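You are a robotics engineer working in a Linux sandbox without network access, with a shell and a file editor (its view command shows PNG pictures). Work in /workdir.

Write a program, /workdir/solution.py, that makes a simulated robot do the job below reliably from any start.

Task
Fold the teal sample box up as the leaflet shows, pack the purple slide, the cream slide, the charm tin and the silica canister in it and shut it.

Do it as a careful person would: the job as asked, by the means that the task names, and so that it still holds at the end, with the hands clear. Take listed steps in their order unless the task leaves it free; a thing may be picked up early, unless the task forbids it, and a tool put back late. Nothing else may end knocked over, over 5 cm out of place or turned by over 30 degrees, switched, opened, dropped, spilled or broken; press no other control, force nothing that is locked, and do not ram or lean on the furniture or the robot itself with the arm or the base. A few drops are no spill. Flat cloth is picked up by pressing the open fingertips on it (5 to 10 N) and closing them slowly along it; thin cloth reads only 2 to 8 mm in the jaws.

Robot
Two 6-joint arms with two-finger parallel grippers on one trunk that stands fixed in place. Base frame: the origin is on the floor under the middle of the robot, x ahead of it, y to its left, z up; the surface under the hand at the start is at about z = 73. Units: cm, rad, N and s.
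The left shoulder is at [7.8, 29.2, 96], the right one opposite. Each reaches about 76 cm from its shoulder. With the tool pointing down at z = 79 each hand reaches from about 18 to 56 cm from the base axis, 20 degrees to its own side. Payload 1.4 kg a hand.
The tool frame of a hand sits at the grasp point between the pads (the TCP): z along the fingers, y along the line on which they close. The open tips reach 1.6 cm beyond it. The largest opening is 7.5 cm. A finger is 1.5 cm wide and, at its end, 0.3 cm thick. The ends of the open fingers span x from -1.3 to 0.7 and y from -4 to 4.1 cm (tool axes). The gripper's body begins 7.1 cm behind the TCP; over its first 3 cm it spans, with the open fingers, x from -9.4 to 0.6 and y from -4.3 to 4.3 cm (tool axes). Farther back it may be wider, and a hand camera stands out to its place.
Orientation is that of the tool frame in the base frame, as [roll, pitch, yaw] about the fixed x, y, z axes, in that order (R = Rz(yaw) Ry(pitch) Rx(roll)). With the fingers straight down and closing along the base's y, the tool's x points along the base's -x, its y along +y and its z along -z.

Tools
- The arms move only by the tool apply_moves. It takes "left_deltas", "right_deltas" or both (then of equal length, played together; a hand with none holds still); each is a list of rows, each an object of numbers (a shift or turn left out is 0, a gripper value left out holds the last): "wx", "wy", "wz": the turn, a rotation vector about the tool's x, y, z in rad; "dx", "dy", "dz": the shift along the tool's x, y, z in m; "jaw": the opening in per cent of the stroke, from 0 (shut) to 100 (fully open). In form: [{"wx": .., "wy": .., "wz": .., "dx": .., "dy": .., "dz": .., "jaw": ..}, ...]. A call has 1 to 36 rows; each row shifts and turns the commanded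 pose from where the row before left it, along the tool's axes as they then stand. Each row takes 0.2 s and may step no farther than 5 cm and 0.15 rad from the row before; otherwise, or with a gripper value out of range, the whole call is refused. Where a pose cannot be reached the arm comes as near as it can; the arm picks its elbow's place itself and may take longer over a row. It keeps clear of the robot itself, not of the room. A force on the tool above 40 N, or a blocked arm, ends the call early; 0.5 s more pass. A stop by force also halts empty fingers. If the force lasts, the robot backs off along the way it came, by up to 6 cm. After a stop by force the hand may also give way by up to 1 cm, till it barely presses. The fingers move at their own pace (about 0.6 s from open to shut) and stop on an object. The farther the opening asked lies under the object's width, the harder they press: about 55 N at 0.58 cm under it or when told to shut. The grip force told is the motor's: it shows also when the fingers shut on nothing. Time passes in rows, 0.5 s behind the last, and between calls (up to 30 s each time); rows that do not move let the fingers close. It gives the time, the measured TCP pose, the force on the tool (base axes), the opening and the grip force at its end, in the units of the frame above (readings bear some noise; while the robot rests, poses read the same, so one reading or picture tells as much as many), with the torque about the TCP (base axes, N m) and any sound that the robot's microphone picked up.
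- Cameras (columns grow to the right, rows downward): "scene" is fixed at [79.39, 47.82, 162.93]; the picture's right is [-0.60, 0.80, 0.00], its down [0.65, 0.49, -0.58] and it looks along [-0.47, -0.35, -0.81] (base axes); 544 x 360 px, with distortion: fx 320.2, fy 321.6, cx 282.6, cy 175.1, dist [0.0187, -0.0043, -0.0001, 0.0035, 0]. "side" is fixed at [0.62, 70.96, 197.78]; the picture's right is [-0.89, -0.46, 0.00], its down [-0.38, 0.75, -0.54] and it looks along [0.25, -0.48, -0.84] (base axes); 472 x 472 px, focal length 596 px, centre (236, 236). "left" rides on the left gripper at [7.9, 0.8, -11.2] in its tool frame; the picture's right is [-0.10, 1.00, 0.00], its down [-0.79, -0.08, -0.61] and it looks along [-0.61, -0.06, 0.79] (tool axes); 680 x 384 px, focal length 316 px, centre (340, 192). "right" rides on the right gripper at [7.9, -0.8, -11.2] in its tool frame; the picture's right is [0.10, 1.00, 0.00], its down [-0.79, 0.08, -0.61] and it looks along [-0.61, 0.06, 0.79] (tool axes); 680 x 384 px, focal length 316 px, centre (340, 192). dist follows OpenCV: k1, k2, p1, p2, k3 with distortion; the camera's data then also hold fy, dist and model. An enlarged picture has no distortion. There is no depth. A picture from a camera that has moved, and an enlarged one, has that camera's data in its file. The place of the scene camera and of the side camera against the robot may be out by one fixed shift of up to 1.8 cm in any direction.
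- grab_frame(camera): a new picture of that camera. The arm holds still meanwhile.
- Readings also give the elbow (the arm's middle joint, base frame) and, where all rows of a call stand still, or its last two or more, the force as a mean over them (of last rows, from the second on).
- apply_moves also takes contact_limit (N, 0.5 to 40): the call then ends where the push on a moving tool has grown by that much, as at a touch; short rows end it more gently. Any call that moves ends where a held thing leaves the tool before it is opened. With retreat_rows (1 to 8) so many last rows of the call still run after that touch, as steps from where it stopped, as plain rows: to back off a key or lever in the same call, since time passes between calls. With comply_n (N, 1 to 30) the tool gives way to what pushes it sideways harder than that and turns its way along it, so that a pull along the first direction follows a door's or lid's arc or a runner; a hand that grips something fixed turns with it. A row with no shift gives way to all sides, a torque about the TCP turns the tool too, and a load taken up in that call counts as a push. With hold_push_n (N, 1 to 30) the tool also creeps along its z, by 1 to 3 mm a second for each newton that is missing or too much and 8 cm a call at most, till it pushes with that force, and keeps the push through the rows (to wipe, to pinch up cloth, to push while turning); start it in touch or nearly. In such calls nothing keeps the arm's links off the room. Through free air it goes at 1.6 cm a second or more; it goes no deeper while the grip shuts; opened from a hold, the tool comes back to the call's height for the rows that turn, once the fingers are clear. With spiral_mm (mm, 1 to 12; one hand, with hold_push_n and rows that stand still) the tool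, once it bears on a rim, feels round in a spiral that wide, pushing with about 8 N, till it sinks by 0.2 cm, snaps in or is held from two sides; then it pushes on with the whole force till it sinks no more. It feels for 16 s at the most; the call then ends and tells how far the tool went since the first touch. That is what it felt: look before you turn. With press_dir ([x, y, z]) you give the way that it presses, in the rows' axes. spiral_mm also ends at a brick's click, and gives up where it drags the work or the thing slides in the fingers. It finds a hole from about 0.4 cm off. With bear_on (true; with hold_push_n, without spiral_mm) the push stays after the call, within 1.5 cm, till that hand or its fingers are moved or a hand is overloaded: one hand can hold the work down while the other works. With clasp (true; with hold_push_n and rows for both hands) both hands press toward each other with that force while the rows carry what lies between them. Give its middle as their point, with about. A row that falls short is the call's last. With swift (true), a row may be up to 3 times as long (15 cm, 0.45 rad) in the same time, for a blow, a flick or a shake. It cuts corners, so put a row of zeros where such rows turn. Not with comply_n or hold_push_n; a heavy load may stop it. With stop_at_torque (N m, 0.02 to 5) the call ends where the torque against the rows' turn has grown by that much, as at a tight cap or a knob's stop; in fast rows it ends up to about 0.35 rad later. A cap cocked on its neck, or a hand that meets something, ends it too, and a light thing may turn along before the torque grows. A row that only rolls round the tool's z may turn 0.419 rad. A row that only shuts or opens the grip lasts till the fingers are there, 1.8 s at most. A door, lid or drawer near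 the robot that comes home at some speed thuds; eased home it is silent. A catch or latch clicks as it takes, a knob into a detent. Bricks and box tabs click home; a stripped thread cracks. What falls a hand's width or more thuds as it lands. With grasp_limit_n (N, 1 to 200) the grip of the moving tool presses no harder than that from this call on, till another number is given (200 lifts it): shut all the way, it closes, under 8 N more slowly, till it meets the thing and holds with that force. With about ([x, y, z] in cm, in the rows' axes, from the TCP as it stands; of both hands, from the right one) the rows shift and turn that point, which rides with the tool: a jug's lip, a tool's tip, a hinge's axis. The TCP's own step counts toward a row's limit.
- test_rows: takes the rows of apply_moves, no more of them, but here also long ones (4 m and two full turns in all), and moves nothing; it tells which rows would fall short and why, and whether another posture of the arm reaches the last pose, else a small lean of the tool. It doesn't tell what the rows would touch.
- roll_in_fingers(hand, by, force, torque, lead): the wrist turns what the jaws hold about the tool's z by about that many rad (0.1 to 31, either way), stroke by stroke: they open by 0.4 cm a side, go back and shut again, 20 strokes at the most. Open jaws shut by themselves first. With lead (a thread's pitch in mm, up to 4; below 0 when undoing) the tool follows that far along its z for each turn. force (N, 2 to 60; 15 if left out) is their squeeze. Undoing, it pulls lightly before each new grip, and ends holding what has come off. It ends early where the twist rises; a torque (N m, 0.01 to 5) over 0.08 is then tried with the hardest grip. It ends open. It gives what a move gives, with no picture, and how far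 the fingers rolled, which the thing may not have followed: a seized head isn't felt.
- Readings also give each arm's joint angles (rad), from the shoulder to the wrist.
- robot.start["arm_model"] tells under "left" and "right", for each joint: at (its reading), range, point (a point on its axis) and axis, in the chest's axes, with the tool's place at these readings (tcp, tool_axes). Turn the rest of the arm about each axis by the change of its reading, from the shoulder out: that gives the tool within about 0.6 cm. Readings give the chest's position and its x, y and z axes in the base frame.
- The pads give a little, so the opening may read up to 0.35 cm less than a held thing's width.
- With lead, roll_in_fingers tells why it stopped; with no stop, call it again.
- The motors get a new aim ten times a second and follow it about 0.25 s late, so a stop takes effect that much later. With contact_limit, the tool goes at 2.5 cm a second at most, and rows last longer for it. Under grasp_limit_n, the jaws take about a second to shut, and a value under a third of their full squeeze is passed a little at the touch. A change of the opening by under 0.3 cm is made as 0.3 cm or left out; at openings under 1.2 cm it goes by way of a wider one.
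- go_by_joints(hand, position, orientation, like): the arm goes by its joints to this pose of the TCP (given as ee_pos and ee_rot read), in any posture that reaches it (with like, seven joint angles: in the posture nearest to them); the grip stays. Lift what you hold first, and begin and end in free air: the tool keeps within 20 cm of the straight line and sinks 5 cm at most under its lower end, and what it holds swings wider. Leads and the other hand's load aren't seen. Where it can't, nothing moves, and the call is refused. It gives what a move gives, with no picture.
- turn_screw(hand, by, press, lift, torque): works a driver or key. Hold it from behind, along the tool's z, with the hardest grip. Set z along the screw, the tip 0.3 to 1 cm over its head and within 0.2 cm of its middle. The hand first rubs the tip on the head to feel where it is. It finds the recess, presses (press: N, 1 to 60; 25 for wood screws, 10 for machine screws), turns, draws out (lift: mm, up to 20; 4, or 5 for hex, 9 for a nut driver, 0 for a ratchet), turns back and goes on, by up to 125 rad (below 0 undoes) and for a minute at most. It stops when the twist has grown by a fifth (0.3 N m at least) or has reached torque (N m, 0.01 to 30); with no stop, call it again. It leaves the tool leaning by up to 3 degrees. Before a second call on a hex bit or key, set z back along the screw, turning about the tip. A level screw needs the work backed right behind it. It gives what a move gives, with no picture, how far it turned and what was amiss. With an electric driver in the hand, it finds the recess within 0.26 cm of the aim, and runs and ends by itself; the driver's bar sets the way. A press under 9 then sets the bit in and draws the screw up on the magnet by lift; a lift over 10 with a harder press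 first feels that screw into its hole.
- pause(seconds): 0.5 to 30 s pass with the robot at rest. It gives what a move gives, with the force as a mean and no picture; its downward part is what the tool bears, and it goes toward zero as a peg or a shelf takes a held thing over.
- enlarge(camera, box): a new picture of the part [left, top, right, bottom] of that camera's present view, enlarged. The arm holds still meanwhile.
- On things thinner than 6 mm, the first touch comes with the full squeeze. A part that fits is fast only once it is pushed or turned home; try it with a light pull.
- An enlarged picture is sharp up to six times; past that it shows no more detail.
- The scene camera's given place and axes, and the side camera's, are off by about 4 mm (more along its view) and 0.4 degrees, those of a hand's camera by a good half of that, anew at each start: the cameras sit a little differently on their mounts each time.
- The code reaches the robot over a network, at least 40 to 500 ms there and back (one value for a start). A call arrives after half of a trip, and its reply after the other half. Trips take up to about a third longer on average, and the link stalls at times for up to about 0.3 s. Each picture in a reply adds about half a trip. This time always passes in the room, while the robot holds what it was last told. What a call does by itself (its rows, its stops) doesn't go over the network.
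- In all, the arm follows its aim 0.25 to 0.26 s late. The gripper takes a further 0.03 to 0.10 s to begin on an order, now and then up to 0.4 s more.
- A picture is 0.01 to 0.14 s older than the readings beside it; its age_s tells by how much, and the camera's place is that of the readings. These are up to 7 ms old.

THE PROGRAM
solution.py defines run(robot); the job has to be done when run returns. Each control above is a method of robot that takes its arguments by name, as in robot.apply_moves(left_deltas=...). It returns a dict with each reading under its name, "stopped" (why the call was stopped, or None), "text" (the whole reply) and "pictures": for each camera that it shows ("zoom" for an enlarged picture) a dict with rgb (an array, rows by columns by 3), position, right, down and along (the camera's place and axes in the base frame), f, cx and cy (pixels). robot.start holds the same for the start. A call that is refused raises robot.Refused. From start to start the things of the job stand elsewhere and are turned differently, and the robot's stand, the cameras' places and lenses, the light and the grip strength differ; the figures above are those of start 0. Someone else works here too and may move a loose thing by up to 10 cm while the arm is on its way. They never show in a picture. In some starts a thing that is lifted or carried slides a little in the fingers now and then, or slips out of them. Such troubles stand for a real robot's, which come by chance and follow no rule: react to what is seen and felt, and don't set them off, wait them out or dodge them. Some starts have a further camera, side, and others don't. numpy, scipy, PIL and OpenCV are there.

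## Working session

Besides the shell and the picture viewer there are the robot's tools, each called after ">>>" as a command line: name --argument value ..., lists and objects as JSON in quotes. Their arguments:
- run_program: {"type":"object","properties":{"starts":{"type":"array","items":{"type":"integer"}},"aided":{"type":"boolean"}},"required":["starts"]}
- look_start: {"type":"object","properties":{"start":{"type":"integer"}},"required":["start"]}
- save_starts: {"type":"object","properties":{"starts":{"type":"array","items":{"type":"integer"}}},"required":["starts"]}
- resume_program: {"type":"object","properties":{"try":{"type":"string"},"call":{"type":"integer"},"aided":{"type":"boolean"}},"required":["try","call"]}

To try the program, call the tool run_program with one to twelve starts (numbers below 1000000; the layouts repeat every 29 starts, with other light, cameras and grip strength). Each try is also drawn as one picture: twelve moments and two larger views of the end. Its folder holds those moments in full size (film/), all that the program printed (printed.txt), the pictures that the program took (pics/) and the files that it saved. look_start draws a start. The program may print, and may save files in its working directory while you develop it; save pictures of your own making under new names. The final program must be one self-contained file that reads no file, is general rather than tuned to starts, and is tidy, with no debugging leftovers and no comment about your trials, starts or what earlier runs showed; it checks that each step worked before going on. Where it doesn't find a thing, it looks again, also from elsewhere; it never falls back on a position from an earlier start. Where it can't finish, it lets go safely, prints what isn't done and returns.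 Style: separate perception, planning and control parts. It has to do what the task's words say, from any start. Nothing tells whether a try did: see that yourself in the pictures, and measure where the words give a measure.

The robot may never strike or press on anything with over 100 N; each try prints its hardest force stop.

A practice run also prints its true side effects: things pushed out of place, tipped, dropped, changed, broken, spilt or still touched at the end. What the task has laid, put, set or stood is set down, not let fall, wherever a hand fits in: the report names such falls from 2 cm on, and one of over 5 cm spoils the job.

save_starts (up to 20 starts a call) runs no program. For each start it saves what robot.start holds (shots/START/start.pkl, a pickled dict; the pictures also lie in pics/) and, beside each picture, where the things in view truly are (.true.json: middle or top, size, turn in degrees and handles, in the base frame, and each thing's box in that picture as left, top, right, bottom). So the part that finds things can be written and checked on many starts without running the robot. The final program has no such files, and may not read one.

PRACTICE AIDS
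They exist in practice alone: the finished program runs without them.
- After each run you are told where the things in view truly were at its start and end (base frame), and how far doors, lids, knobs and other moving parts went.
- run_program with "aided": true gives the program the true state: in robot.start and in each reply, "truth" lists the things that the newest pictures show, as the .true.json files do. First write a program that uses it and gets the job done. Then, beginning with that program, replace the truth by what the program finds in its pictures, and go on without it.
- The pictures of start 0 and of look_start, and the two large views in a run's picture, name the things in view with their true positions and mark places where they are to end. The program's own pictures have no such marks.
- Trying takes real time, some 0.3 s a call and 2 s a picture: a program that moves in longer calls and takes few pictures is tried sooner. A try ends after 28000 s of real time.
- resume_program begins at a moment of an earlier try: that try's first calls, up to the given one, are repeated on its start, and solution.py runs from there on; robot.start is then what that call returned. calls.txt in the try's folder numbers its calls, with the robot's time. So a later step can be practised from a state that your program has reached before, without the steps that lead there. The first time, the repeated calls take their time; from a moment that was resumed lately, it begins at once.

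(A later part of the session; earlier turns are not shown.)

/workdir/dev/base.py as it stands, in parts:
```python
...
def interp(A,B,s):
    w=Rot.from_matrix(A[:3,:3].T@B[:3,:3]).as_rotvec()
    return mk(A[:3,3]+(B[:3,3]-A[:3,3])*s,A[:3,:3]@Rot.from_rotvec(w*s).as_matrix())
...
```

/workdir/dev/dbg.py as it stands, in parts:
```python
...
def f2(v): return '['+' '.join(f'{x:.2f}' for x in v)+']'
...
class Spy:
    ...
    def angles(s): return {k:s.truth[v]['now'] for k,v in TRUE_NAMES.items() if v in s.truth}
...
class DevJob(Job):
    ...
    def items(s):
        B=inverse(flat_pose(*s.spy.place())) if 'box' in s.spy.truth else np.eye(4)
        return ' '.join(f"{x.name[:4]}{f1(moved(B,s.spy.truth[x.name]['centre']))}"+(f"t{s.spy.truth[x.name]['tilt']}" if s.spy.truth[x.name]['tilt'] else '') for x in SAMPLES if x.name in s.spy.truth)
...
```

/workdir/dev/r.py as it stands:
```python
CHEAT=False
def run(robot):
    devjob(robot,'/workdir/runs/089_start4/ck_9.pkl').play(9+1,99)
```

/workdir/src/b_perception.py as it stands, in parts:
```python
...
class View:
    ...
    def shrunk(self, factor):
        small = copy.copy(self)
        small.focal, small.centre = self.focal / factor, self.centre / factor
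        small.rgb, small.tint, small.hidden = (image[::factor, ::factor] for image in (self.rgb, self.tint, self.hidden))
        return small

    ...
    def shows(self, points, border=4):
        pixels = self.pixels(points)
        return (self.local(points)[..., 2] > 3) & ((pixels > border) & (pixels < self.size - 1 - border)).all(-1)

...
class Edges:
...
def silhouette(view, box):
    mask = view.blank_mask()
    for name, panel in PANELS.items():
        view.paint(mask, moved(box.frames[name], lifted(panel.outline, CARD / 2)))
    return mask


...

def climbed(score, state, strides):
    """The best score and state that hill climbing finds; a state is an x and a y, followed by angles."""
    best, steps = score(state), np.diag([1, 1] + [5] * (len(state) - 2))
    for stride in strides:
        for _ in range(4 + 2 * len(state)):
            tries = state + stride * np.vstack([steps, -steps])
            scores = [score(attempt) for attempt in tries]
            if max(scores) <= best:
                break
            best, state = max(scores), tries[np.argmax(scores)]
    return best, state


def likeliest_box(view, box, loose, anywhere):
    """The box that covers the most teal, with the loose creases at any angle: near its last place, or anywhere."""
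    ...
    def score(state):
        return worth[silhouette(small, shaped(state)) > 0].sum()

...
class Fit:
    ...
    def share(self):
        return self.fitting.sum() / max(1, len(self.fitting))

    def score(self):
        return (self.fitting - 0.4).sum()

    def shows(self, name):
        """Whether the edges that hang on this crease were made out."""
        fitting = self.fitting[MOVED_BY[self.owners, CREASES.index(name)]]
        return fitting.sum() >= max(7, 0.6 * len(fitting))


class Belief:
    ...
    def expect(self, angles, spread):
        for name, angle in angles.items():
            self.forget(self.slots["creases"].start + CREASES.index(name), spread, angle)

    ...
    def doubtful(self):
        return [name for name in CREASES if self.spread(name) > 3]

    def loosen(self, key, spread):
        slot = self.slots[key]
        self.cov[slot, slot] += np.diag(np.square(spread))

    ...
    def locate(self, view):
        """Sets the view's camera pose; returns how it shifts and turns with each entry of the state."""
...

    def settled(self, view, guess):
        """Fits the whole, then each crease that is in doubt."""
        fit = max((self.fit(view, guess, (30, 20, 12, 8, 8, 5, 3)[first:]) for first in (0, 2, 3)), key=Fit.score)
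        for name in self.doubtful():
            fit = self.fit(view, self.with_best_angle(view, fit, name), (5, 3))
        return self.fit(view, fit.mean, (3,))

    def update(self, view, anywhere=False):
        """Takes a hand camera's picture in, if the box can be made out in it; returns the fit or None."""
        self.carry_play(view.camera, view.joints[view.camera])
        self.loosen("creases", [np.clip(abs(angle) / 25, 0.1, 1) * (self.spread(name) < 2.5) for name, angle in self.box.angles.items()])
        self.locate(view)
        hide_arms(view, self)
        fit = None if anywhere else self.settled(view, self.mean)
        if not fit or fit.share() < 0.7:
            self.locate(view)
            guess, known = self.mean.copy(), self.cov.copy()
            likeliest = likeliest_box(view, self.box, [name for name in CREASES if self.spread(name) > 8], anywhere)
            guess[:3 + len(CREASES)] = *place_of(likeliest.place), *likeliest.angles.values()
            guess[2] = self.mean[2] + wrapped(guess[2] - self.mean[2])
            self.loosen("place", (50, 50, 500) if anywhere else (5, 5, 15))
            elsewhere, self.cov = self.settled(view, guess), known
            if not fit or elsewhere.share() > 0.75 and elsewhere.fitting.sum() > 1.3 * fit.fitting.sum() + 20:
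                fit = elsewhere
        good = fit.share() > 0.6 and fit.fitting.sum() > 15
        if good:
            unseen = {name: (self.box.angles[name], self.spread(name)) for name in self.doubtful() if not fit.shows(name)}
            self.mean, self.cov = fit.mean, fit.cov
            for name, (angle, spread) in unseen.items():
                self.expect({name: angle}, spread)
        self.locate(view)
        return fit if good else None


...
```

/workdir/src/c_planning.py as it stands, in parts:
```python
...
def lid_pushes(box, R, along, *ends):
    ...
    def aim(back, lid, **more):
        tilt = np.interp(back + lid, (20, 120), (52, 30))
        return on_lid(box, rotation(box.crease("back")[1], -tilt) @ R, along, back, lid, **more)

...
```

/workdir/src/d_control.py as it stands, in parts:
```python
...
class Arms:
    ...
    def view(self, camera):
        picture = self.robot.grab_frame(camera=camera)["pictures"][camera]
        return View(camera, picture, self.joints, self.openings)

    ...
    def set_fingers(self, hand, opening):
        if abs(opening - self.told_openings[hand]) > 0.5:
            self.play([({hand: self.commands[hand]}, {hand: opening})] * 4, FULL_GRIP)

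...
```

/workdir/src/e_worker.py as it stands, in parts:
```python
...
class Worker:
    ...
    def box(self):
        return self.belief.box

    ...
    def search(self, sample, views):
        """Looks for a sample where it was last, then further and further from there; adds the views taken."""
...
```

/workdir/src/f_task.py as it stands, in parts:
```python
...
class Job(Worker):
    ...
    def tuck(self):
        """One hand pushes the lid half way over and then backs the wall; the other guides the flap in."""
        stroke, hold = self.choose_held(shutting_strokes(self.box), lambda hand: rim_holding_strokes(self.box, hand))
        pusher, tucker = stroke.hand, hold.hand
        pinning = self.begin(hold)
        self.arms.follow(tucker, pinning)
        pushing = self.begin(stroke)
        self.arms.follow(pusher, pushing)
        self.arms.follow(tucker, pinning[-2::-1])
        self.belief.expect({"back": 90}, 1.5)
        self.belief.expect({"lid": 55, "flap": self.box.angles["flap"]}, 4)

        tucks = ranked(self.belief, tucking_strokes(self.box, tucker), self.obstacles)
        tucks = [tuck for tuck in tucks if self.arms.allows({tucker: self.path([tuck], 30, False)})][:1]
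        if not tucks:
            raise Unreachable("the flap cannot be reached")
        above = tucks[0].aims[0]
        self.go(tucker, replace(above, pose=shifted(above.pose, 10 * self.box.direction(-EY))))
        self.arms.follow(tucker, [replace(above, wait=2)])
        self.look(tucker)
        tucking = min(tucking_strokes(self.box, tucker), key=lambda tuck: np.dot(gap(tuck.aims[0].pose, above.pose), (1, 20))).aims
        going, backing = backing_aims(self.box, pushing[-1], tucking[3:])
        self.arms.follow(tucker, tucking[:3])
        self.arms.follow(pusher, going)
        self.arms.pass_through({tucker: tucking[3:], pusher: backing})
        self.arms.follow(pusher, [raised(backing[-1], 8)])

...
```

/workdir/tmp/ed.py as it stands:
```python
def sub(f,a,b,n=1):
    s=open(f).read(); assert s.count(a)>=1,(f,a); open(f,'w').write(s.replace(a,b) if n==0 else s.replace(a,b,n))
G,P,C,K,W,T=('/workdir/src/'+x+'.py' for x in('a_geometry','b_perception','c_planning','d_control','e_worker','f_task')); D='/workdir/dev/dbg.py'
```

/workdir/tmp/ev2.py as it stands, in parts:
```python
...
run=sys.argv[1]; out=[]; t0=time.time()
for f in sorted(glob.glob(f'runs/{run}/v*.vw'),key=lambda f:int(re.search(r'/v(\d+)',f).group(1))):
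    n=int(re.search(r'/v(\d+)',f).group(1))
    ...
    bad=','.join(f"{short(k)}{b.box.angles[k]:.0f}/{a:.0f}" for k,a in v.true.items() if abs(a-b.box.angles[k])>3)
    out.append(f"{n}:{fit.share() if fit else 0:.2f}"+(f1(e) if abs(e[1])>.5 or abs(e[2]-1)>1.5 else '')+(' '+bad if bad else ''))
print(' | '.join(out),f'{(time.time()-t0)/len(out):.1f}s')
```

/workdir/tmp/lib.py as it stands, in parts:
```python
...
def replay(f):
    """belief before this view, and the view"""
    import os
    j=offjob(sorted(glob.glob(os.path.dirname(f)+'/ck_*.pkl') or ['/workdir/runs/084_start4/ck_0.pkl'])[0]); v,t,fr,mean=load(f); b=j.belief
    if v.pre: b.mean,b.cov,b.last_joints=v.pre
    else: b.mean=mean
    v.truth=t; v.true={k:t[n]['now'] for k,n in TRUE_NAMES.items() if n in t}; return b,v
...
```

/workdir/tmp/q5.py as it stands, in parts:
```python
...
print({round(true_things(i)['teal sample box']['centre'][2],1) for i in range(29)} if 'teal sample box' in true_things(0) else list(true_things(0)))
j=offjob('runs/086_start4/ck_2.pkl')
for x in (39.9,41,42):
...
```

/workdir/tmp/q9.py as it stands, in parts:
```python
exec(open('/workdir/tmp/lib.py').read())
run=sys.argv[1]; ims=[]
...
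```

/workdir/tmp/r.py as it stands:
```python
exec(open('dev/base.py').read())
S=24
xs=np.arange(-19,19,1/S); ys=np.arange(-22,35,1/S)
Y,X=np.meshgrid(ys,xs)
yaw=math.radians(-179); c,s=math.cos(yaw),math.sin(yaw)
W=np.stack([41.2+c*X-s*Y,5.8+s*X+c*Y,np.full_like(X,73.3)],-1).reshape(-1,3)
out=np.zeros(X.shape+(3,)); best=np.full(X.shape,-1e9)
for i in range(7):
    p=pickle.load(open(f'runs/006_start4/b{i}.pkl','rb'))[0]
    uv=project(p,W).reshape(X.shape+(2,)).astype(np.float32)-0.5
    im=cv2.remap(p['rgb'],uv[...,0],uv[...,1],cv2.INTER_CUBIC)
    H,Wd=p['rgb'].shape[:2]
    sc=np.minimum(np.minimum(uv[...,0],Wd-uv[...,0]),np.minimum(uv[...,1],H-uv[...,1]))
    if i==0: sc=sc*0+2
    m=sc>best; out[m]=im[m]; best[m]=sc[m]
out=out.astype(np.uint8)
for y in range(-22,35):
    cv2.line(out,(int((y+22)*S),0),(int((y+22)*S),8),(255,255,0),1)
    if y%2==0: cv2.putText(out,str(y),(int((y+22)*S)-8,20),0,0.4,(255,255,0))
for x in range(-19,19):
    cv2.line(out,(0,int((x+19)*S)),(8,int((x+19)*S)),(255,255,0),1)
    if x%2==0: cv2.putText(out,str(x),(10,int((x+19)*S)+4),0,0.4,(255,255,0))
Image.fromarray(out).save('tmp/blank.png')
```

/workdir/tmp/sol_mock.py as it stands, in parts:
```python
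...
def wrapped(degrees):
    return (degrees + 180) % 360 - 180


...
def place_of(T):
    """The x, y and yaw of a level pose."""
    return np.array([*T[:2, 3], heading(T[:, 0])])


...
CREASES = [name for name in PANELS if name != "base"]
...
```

View /workdir/tmp/a.png

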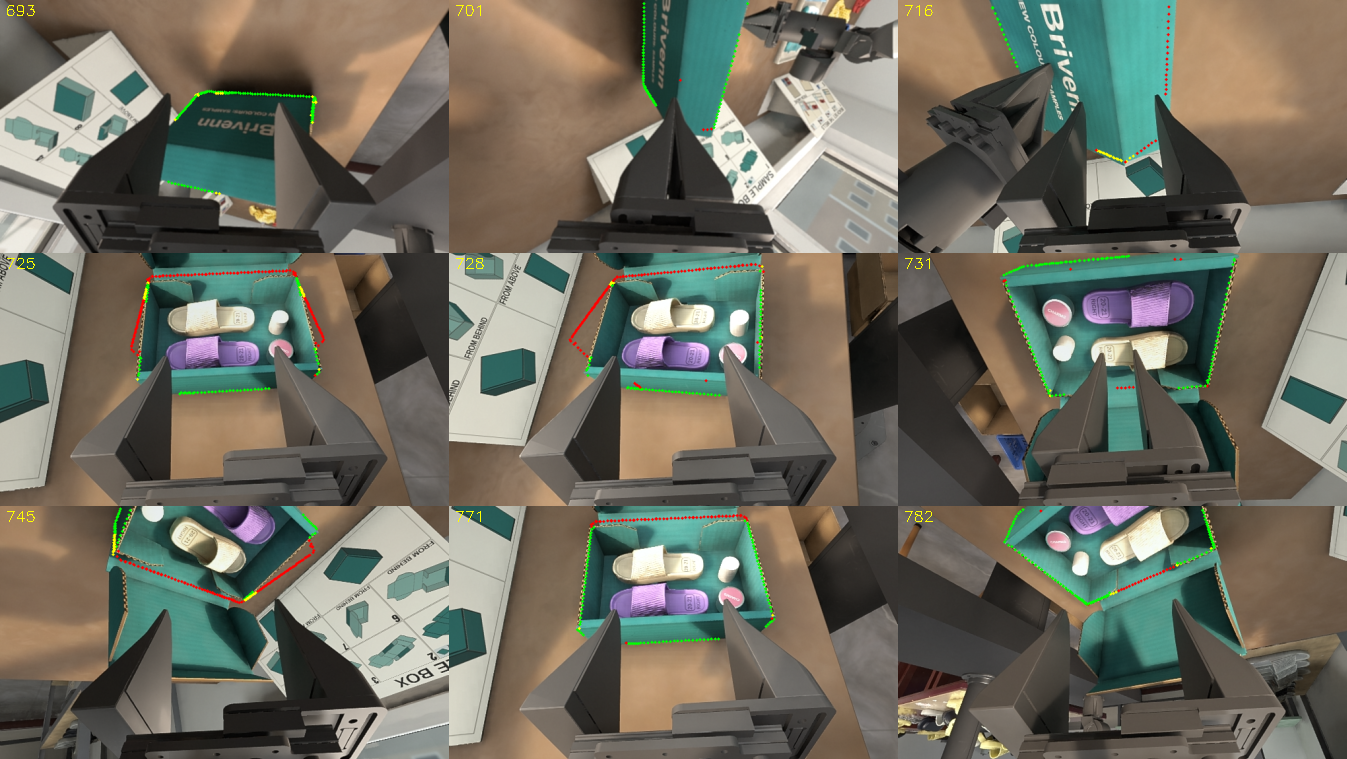

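```bash
cd /workdir && python3 - <<'E'
exec(open('/workdir/tmp/ed.py').read())
sub(P,'''def climbed(score''','''def mismatch(view, box):
    """The teal that joins the box's silhouette from outside, and what is not teal within it, as shares of its area."""
    small = view.shrunk(2)
    drawn, teal = silhouette(small, box), (small.tint > 0.2) & (small.hidden == 0)
    within, beyond = (cv2.erode(mask, np.ones((7, 7))) > small.hidden for mask in (drawn, 1 - drawn))
    patches = cv2.connectedComponents(cv2.erode(teal.astype(np.uint8), np.ones((3, 3))))[1]
    joined = np.isin(patches, patches[within]) & (patches > 0)
    return np.array([(joined & beyond).sum(), (within & ~teal).sum()]) / (within.sum() + 500)


def climbed(score''')
sub(P,'''        return fitting.sum() >= max(7, 0.6 * len(fitting))
''','''        return fitting.sum() >= max(7, 0.7 * len(fitting))

    def is_sound(self, view, share):
        """Whether so large a share of the edges was found, and the areas agree too; an open box may show samples."""
        spill, holes = mismatch(view, self.box)
        shut = self.box.angles["back"] + self.box.angles["lid"] > 150
        return self.share() > share and self.fitting.sum() > 15 and spill < 0.1 and holes < (0.12 if shut else 0.5)
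''')
s=open(P).read()
a=s.index('        fit = None if anywhere else'); b=s.index('# =====',a)
s=s[:a]+'''        fit = None if anywhere else self.best_fit(view, self.mean)
        if not fit or fit.share() < 0.8:
            self.locate(view)
            guess, known = self.mean.copy(), self.cov.copy()
            likeliest = likeliest_box(view, self.box, [name for name in CREASES if self.spread(name) > 6], anywhere)
            guess[:3 + len(CREASES)] = *place_of(likeliest.place), *likeliest.angles.values()
            guess[2] = self.mean[2] + wrapped(guess[2] - self.mean[2])
            self.loosen("place", (50, 50, 500) if anywhere else (5, 5, 15))
            elsewhere, self.cov = self.best_fit(view, guess), known
            if elsewhere and elsewhere.share() > 0.8 and elsewhere.score() > (1.3 * fit.score() if fit else 0) + 12:
                fit = elsewhere
        if fit:
            unseen = {name: (self.box.angles[name], self.spread(name)) for name in self.doubtful() if not fit.shows(name)}
            self.mean, self.cov = fit.mean, fit.cov
            for name, (angle, spread) in unseen.items():
                self.expect({name: angle}, spread)
        self.locate(view)
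        return fit


'''+s[b:]
open(P,'w').write(s)
sub(P,'''    def settled(self, view, guess):
        """Fits the whole, then each crease that is in doubt."""''','''    def best_fit(self, view, guess):
        """Fits the whole, then each crease that is in doubt; None if the picture does not bear the result out."""''')
sub(P,'''        return self.fit(view, fit.mean, (3,))
''','''        fit = self.fit(view, fit.mean, (3,))
        return fit if fit.is_sound(view) else None
''')
sub(P,'''    def is_sound(self, view, share):
        """Whether so large a share of the edges was found, and''','''    def is_sound(self, view):
        """Whether most edges were found, and''')
sub(P,'self.share() > share and','self.share() > 0.65 and')
sub(C,'''        tilt = np.interp(back + lid, (20, 120), (52, 30))''','''        tilt = np.interp(back + lid, (20, 120), (52, 44))''')
sub(T,'''        self.belief.expect({"lid": 55, "flap": self.box.angles["flap"]}, 4)

''','''        self.belief.expect({"lid": 53, "flap": 49}, 4)

        self.arms.set_fingers(tucker, 5)
''')
E
cat > tmp/ev3.py <<'E'
exec(open('/workdir/tmp/lib.py').read())
L=[]
_m=mismatch
def mismatch(v,b):
    r=_m(v,b); L.append(r); return r
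for run,a,z in (('089_start4',0,671),('090_start4',690,790),('086_start4',0,160)):
  S=[]
  for f in sorted(glob.glob(f'runs/{run}/v*.vw')):
    n=int(re.search(r'/v(\d+)',f).group(1))
    if not a<=n<=z: continue
    b,v=replay(f); L.clear(); fit=b.update(v)
    if run[:3]=='090' or not fit or L[0][0]>.04: print(f"{n}:{fit.share() if fit else 0:.2f}",*[f2(x) for x in L],[round(b.box.angles[k]) for k in('back','lid')] if fit and n>690 else '',end=' | ')
  print()
E
python3 tmp/ev3.py
```

```text
602:0.00 [0.00 0.00] [0.00 0.00]  | 605:0.00 [0.00 0.00] [0.00 0.00]  | 621:0.00 [0.00 0.00] [0.00 0.00]  | 635:0.00 [0.00 0.00] [0.00 0.00]  | 638:0.00 [0.00 0.00] [0.00 0.00]  | 
690:0.00 [0.12 0.79] [0.12 0.79]  | 693:0.89 [0.00 0.08] [50, 21] | 698:0.98 [0.00 0.32] [48, 21] | 701:0.96 [0.00 0.08] [48, 24] | 716:0.90 [0.01 0.07] [0.00 0.06] [90, 56] | 725:0.00 [0.21 0.37] [0.72 0.03]  | 728:0.00 [0.21 0.38] [0.21 0.38]  | 731:0.00 [0.04 0.36] [0.04 0.36]  | 737:0.00 [0.05 0.35] [0.05 0.35]  | 741:0.00 [0.72 0.04] [0.60 0.07]  | 745:0.00 [0.73 0.41] [0.34 0.07]  | 748:0.00 [0.03 0.36] [0.03 0.35]  | 754:0.00 [0.07 0.35] [0.07 0.35]  | 758:0.00 [0.72 0.04] [0.73 0.04]  | 762:0.00 [0.70 0.42] [0.70 0.09]  | 765:0.00 [0.03 0.35] [0.03 0.35]  | 771:0.00 [0.10 0.36] [0.10 0.36]  | 775:0.00 [0.65 0.04] [0.70 0.08]  | 779:0.00 [0.71 0.42] [0.70 0.09]  | 782:0.00 [0.71 0.43] [0.89 0.03]  | 
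```

```bash
cd /workdir && ls && wc -l src/*.py && cat mk.sh && cat dev/res.sh
```

```text
__pycache__
dev
mk.sh
pics
runs
shots
solution.py
src
start0
tmp
   413 src/a_geometry.py
   578 src/b_perception.py
   735 src/c_planning.py
   148 src/d_control.py
   267 src/e_worker.py
   203 src/f_task.py
  2344 total
#!/bin/bash
cd /workdir; cat src/[a-z]_*.py ${1:+dev/dbg.py} "$@" > solution.py; python3 -m py_compile solution.py
#!/bin/bash
# res.sh RUN STEP [END] [cheat]: build a resume from ck_STEP of RUN
d=$(ls -d /workdir/runs/$(printf %03d $1)_*|head -1)
cat > /workdir/dev/r.py <<F
CHEAT=${4:-True}
def run(robot):
    devjob(robot,'$d/ck_$2.pkl').play($2+1,${3:-99})
F
/workdir/mk.sh dev/r.py; grep " CK $2\$" $d/log.txt; basename $d
```

```bash
cd /workdir && cat src/f_task.py
```

```text
# ======================================================================================================
# The task
# ======================================================================================================

TRIES = 4
PIN_SPOTS = list(itertools.product((-4, 0, 4), (-17, -11, -5, 5, 11, 17)))


class Job(Worker):
    """The leaflet's steps. Each is repeated till a look shows that it has worked."""

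    def repeat(self, what, done, move, expected, *watched):
        for _ in range(TRIES):
            before = self.box.angles
            if done(before):
                return
            try:
                move()
            except Stopped:
                self.withdraw()
            self.inspect(before, expected, *watched)
        if not done(self.box.angles):
            raise Unfinished(what)

    def bring(self, near_edge=False):
        """Slides the box to where it can be worked on, unless it lies there."""
        goal = station(self.box, self.table, near_edge)

        def there(_):
            x, y, yaw = place_of(self.box.place) - goal
            return abs(x) < 1.5 and abs(y) < 3 and abs(wrapped(yaw)) < 5

        with contextlib.suppress(Unfinished):
            self.repeat("the box cannot be slid into reach", there, lambda: self.drag(goal), {})

    def is_near(self, name):
        return self.box.direction(EX)[0] * PANELS[name].hinge[0] < 0

    def near_first(self, kind):
        return sorted((kind + "+", kind + "-"), key=self.is_near, reverse=True)

    def move_sample(self, name, places, done, into_box=False):
        for _ in range(TRIES + 1):
            sample = self.find(name)
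            if done(sample):
                return
            try:
                self.carry(sample, places(sample), into_box)
            except Stopped:
                self.withdraw()
        if not done(self.find(name)):
            raise Unfinished(f"the {name} cannot be moved")

    def put_aside(self, name, room):
        """Sets a sample down within easy reach, where it has this room."""
        sample = self.find(name)
        others = np.vstack([self.table.obstacles, self.box.cloud()]
                           + [known.cloud() for known in self.samples.values() if known is not sample])
        places = resting_places(self.belief, sample, self.table, others, room)
        self.move_sample(name, lambda _: places,
                         lambda seen: any(seen.distance(seen.at(place)) < 2.2 for _, place in places))

    def make_room(self):
        room = work_zone(self.box, [station(self.box, self.table, near_edge) for near_edge in (True, False)])
        for name in list(self.samples):
            if room(self.samples[name]) < 0:
                self.put_aside(name, room)

    def lift(self, name, places, bent=None):
        """Raises a flat panel's free edge far enough for a finger to get under it."""
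        bent = bent or [name]
        self.repeat(f"the {name} cannot be raised", lambda now: sum(now[crease] for crease in bent) > 6,
                    lambda: self.make(lifting_strokes(self.box, name, places)), dict.fromkeys(bent, 10 / len(bent)), name)

    def fold_sides(self):
        for side in self.near_first("side"):
            self.bring(self.is_near(side))
            self.lift(side, (-5, 0, 5))
            self.bring()
            self.repeat(f"the {side} wall does not stand", lambda now: now[side] > 84.5,
                        lambda: self.make_held(sweeping_strokes(self.box, side, (-4, 0, 4), 139, 1.2, (10, 18, 25, 31)), PIN_SPOTS),
                        {side: 87} | dict.fromkeys(children(side), -14), side)

    def right_sides(self):
        for side in ("side+", "side-"):
            with contextlib.suppress(Unfinished):
                self.repeat("", lambda now: now[side] > 85,
                            lambda: self.make_held(righting_strokes(self.box, side), PIN_SPOTS), {side: 88}, side)

    def fold_ears(self):
        for ear in (name for name in CREASES if "ear" in name):
            side = PANELS[ear].parent
            self.bring()
            self.repeat(f"the {ear} does not stay in", lambda now: now[ear] > 87,
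                        lambda: self.make_held(ear_strokes(self.box, ear, 174), PIN_SPOTS), {ear: 93, side: 85}, ear, side)
        self.right_sides()

    def fold_front(self):
        spots = [(x, y) for x, y in PIN_SPOTS if y > 0]
        self.bring()
        self.lift("inner", (-2, 0, 2), FRONT)
        self.repeat("the front wall does not rise", lambda now: now["front"] > 28, lambda: self.make_held(
            sweeping_strokes(self.box, "front", (-1, 0, 1), 92, 4.2, outermost="inner", tilts=(55, 50, 45)), spots),
            {"front": 44, "top": 11, "inner": 3, "side+": 84, "side-": 84}, "front", "side+", "side-")
        self.right_sides()
        self.arms.clicks = 0
        self.repeat("the inner wall does not stay rolled in", lambda now: now["front"] > 82 and now["top"] + now["inner"] > 160,
                    lambda: self.make_held(rolling_strokes(self.box, (-1, 0, 1)), spots),
                    {"front": 89.5, "top": 71, "inner": 108, "side+": 89, "side-": 89}, "front")
        self.belief.expect(dict.fromkeys(("front", "side+", "side-", "front ear+", "front ear-"), 89.7), 1)
        places = itertools.cycle((0, 4, -4))
        self.repeat("the tabs do not click home", lambda _: self.arms.clicks >= 2,
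                    lambda: self.make(seating_strokes(self.box, next(places))), {"top": 78, "inner": 101})
        with contextlib.suppress(Stopped):
            self.make(pressing_strokes(self.box, -7.0, RIM + 0.3, 15, (*FRONT, "base")))
        self.belief.expect({"front": 89.7, "top": 83, "inner": 96.5}, 1)

    def fold_lid(self):
        spots = list(itertools.product((-5, 0, 5), (11, 16, 21)))
        for wing in self.near_first("wing"):
            self.bring(self.is_near(wing))
            self.lift(wing, (-1, 0, 1))
            self.bring()
            self.repeat(f"the {wing} does not stand", lambda now: now[wing] > 89,
                        lambda: self.make_held(sweeping_strokes(self.box, wing, (-1, 0, 1), 172, 1.4), spots), {wing: 94}, wing)
        self.bring()
        self.lift("flap", (-3, 0, 3))
        floor = list(itertools.product((-4, 0, 4), (-4, -2, 0)))
        self.repeat("the flap does not stay bent", lambda now: now["flap"] > 36,
                    lambda: self.make_held(sweeping_strokes(self.box, "flap", (-3, 0, 3), 92, 1.4), floor, 12), {"flap": 47}, "flap")
        self.bring()
        self.repeat("the back wall does not rise", lambda now: now["back"] > 24,
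                    lambda: self.make_held(raising_strokes(self.box), floor, 12), {"back": 35, "lid": 4, "flap": 49}, "back")

    def pack(self, name):
        def packed(sample):
            return is_packed(self.box, sample)

        for last in (False, True):
            try:
                return self.move_sample(name, lambda sample: slot_places(self.box, sample), packed, True)
            except Unreachable:
                if last:
                    raise
                self.put_aside(name, lambda sample: sample.room(self.box.cloud()) - 6)

    def tuck(self):
        """One hand pushes the lid half way over and then backs the wall; the other guides the flap in."""
        stroke, hold = self.choose_held(shutting_strokes(self.box), lambda hand: rim_holding_strokes(self.box, hand))
        pusher, tucker = stroke.hand, hold.hand
        pinning = self.begin(hold)
        self.arms.follow(tucker, pinning)
        pushing = self.begin(stroke)
        self.arms.follow(pusher, pushing)
        self.arms.follow(tucker, pinning[-2::-1])
        self.belief.expect({"back": 90}, 1.5)
        self.belief.expect({"lid": 53, "flap": 49}, 4)

        self.arms.set_fingers(tucker, 5)
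        tucks = ranked(self.belief, tucking_strokes(self.box, tucker), self.obstacles)
        tucks = [tuck for tuck in tucks if self.arms.allows({tucker: self.path([tuck], 30, False)})][:1]
        if not tucks:
            raise Unreachable("the flap cannot be reached")
        above = tucks[0].aims[0]
        self.go(tucker, replace(above, pose=shifted(above.pose, 10 * self.box.direction(-EY))))
        self.arms.follow(tucker, [replace(above, wait=2)])
        self.look(tucker)
        tucking = min(tucking_strokes(self.box, tucker), key=lambda tuck: np.dot(gap(tuck.aims[0].pose, above.pose), (1, 20))).aims
        going, backing = backing_aims(self.box, pushing[-1], tucking[3:])
        self.arms.follow(tucker, tucking[:3])
        self.arms.follow(pusher, going)
        self.arms.pass_through({tucker: tucking[3:], pusher: backing})
        self.arms.follow(pusher, [raised(backing[-1], 8)])

    def shut(self):
        self.samples.clear()
        self.repeat("the flap is not tucked in", lambda now: now["back"] + now["lid"] > 162, self.tuck,
                    {"back": 87, "lid": 81, "flap": 93}, "lid")
        self.repeat("the lid is not down", lambda now: now["back"] + now["lid"] > 177, lambda: self.make(
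            pressing_strokes(self.box, -3, self.box.point(0, 24, 0, "lid")[2] - TABLE, 10, (*LID, *FRONT))),
            {"back": 88, "lid": 93}, "lid")

    def steps(self):
        return [("finding the things", self.survey), ("making room", self.make_room),
                ("the side walls", self.fold_sides), ("the ears", self.fold_ears), ("the front wall", self.fold_front),
                ("the lid", self.fold_lid), *((f"packing the {s.name}", partial(self.pack, s.name)) for s in SAMPLES),
                ("shutting the box", self.shut)]


def run(robot):
    job = Job(robot)
    steps = job.steps()
    try:
        while steps:
            steps[0][1]()
            steps.pop(0)
        job.park(*HANDS)
        print("The box is folded, packed and shut.")
    except (Unfinished, Stopped) as trouble:
        job.withdraw()
        print(f"Stopped: {trouble}. Not done: {', '.join(name for name, _ in steps)}.")
```

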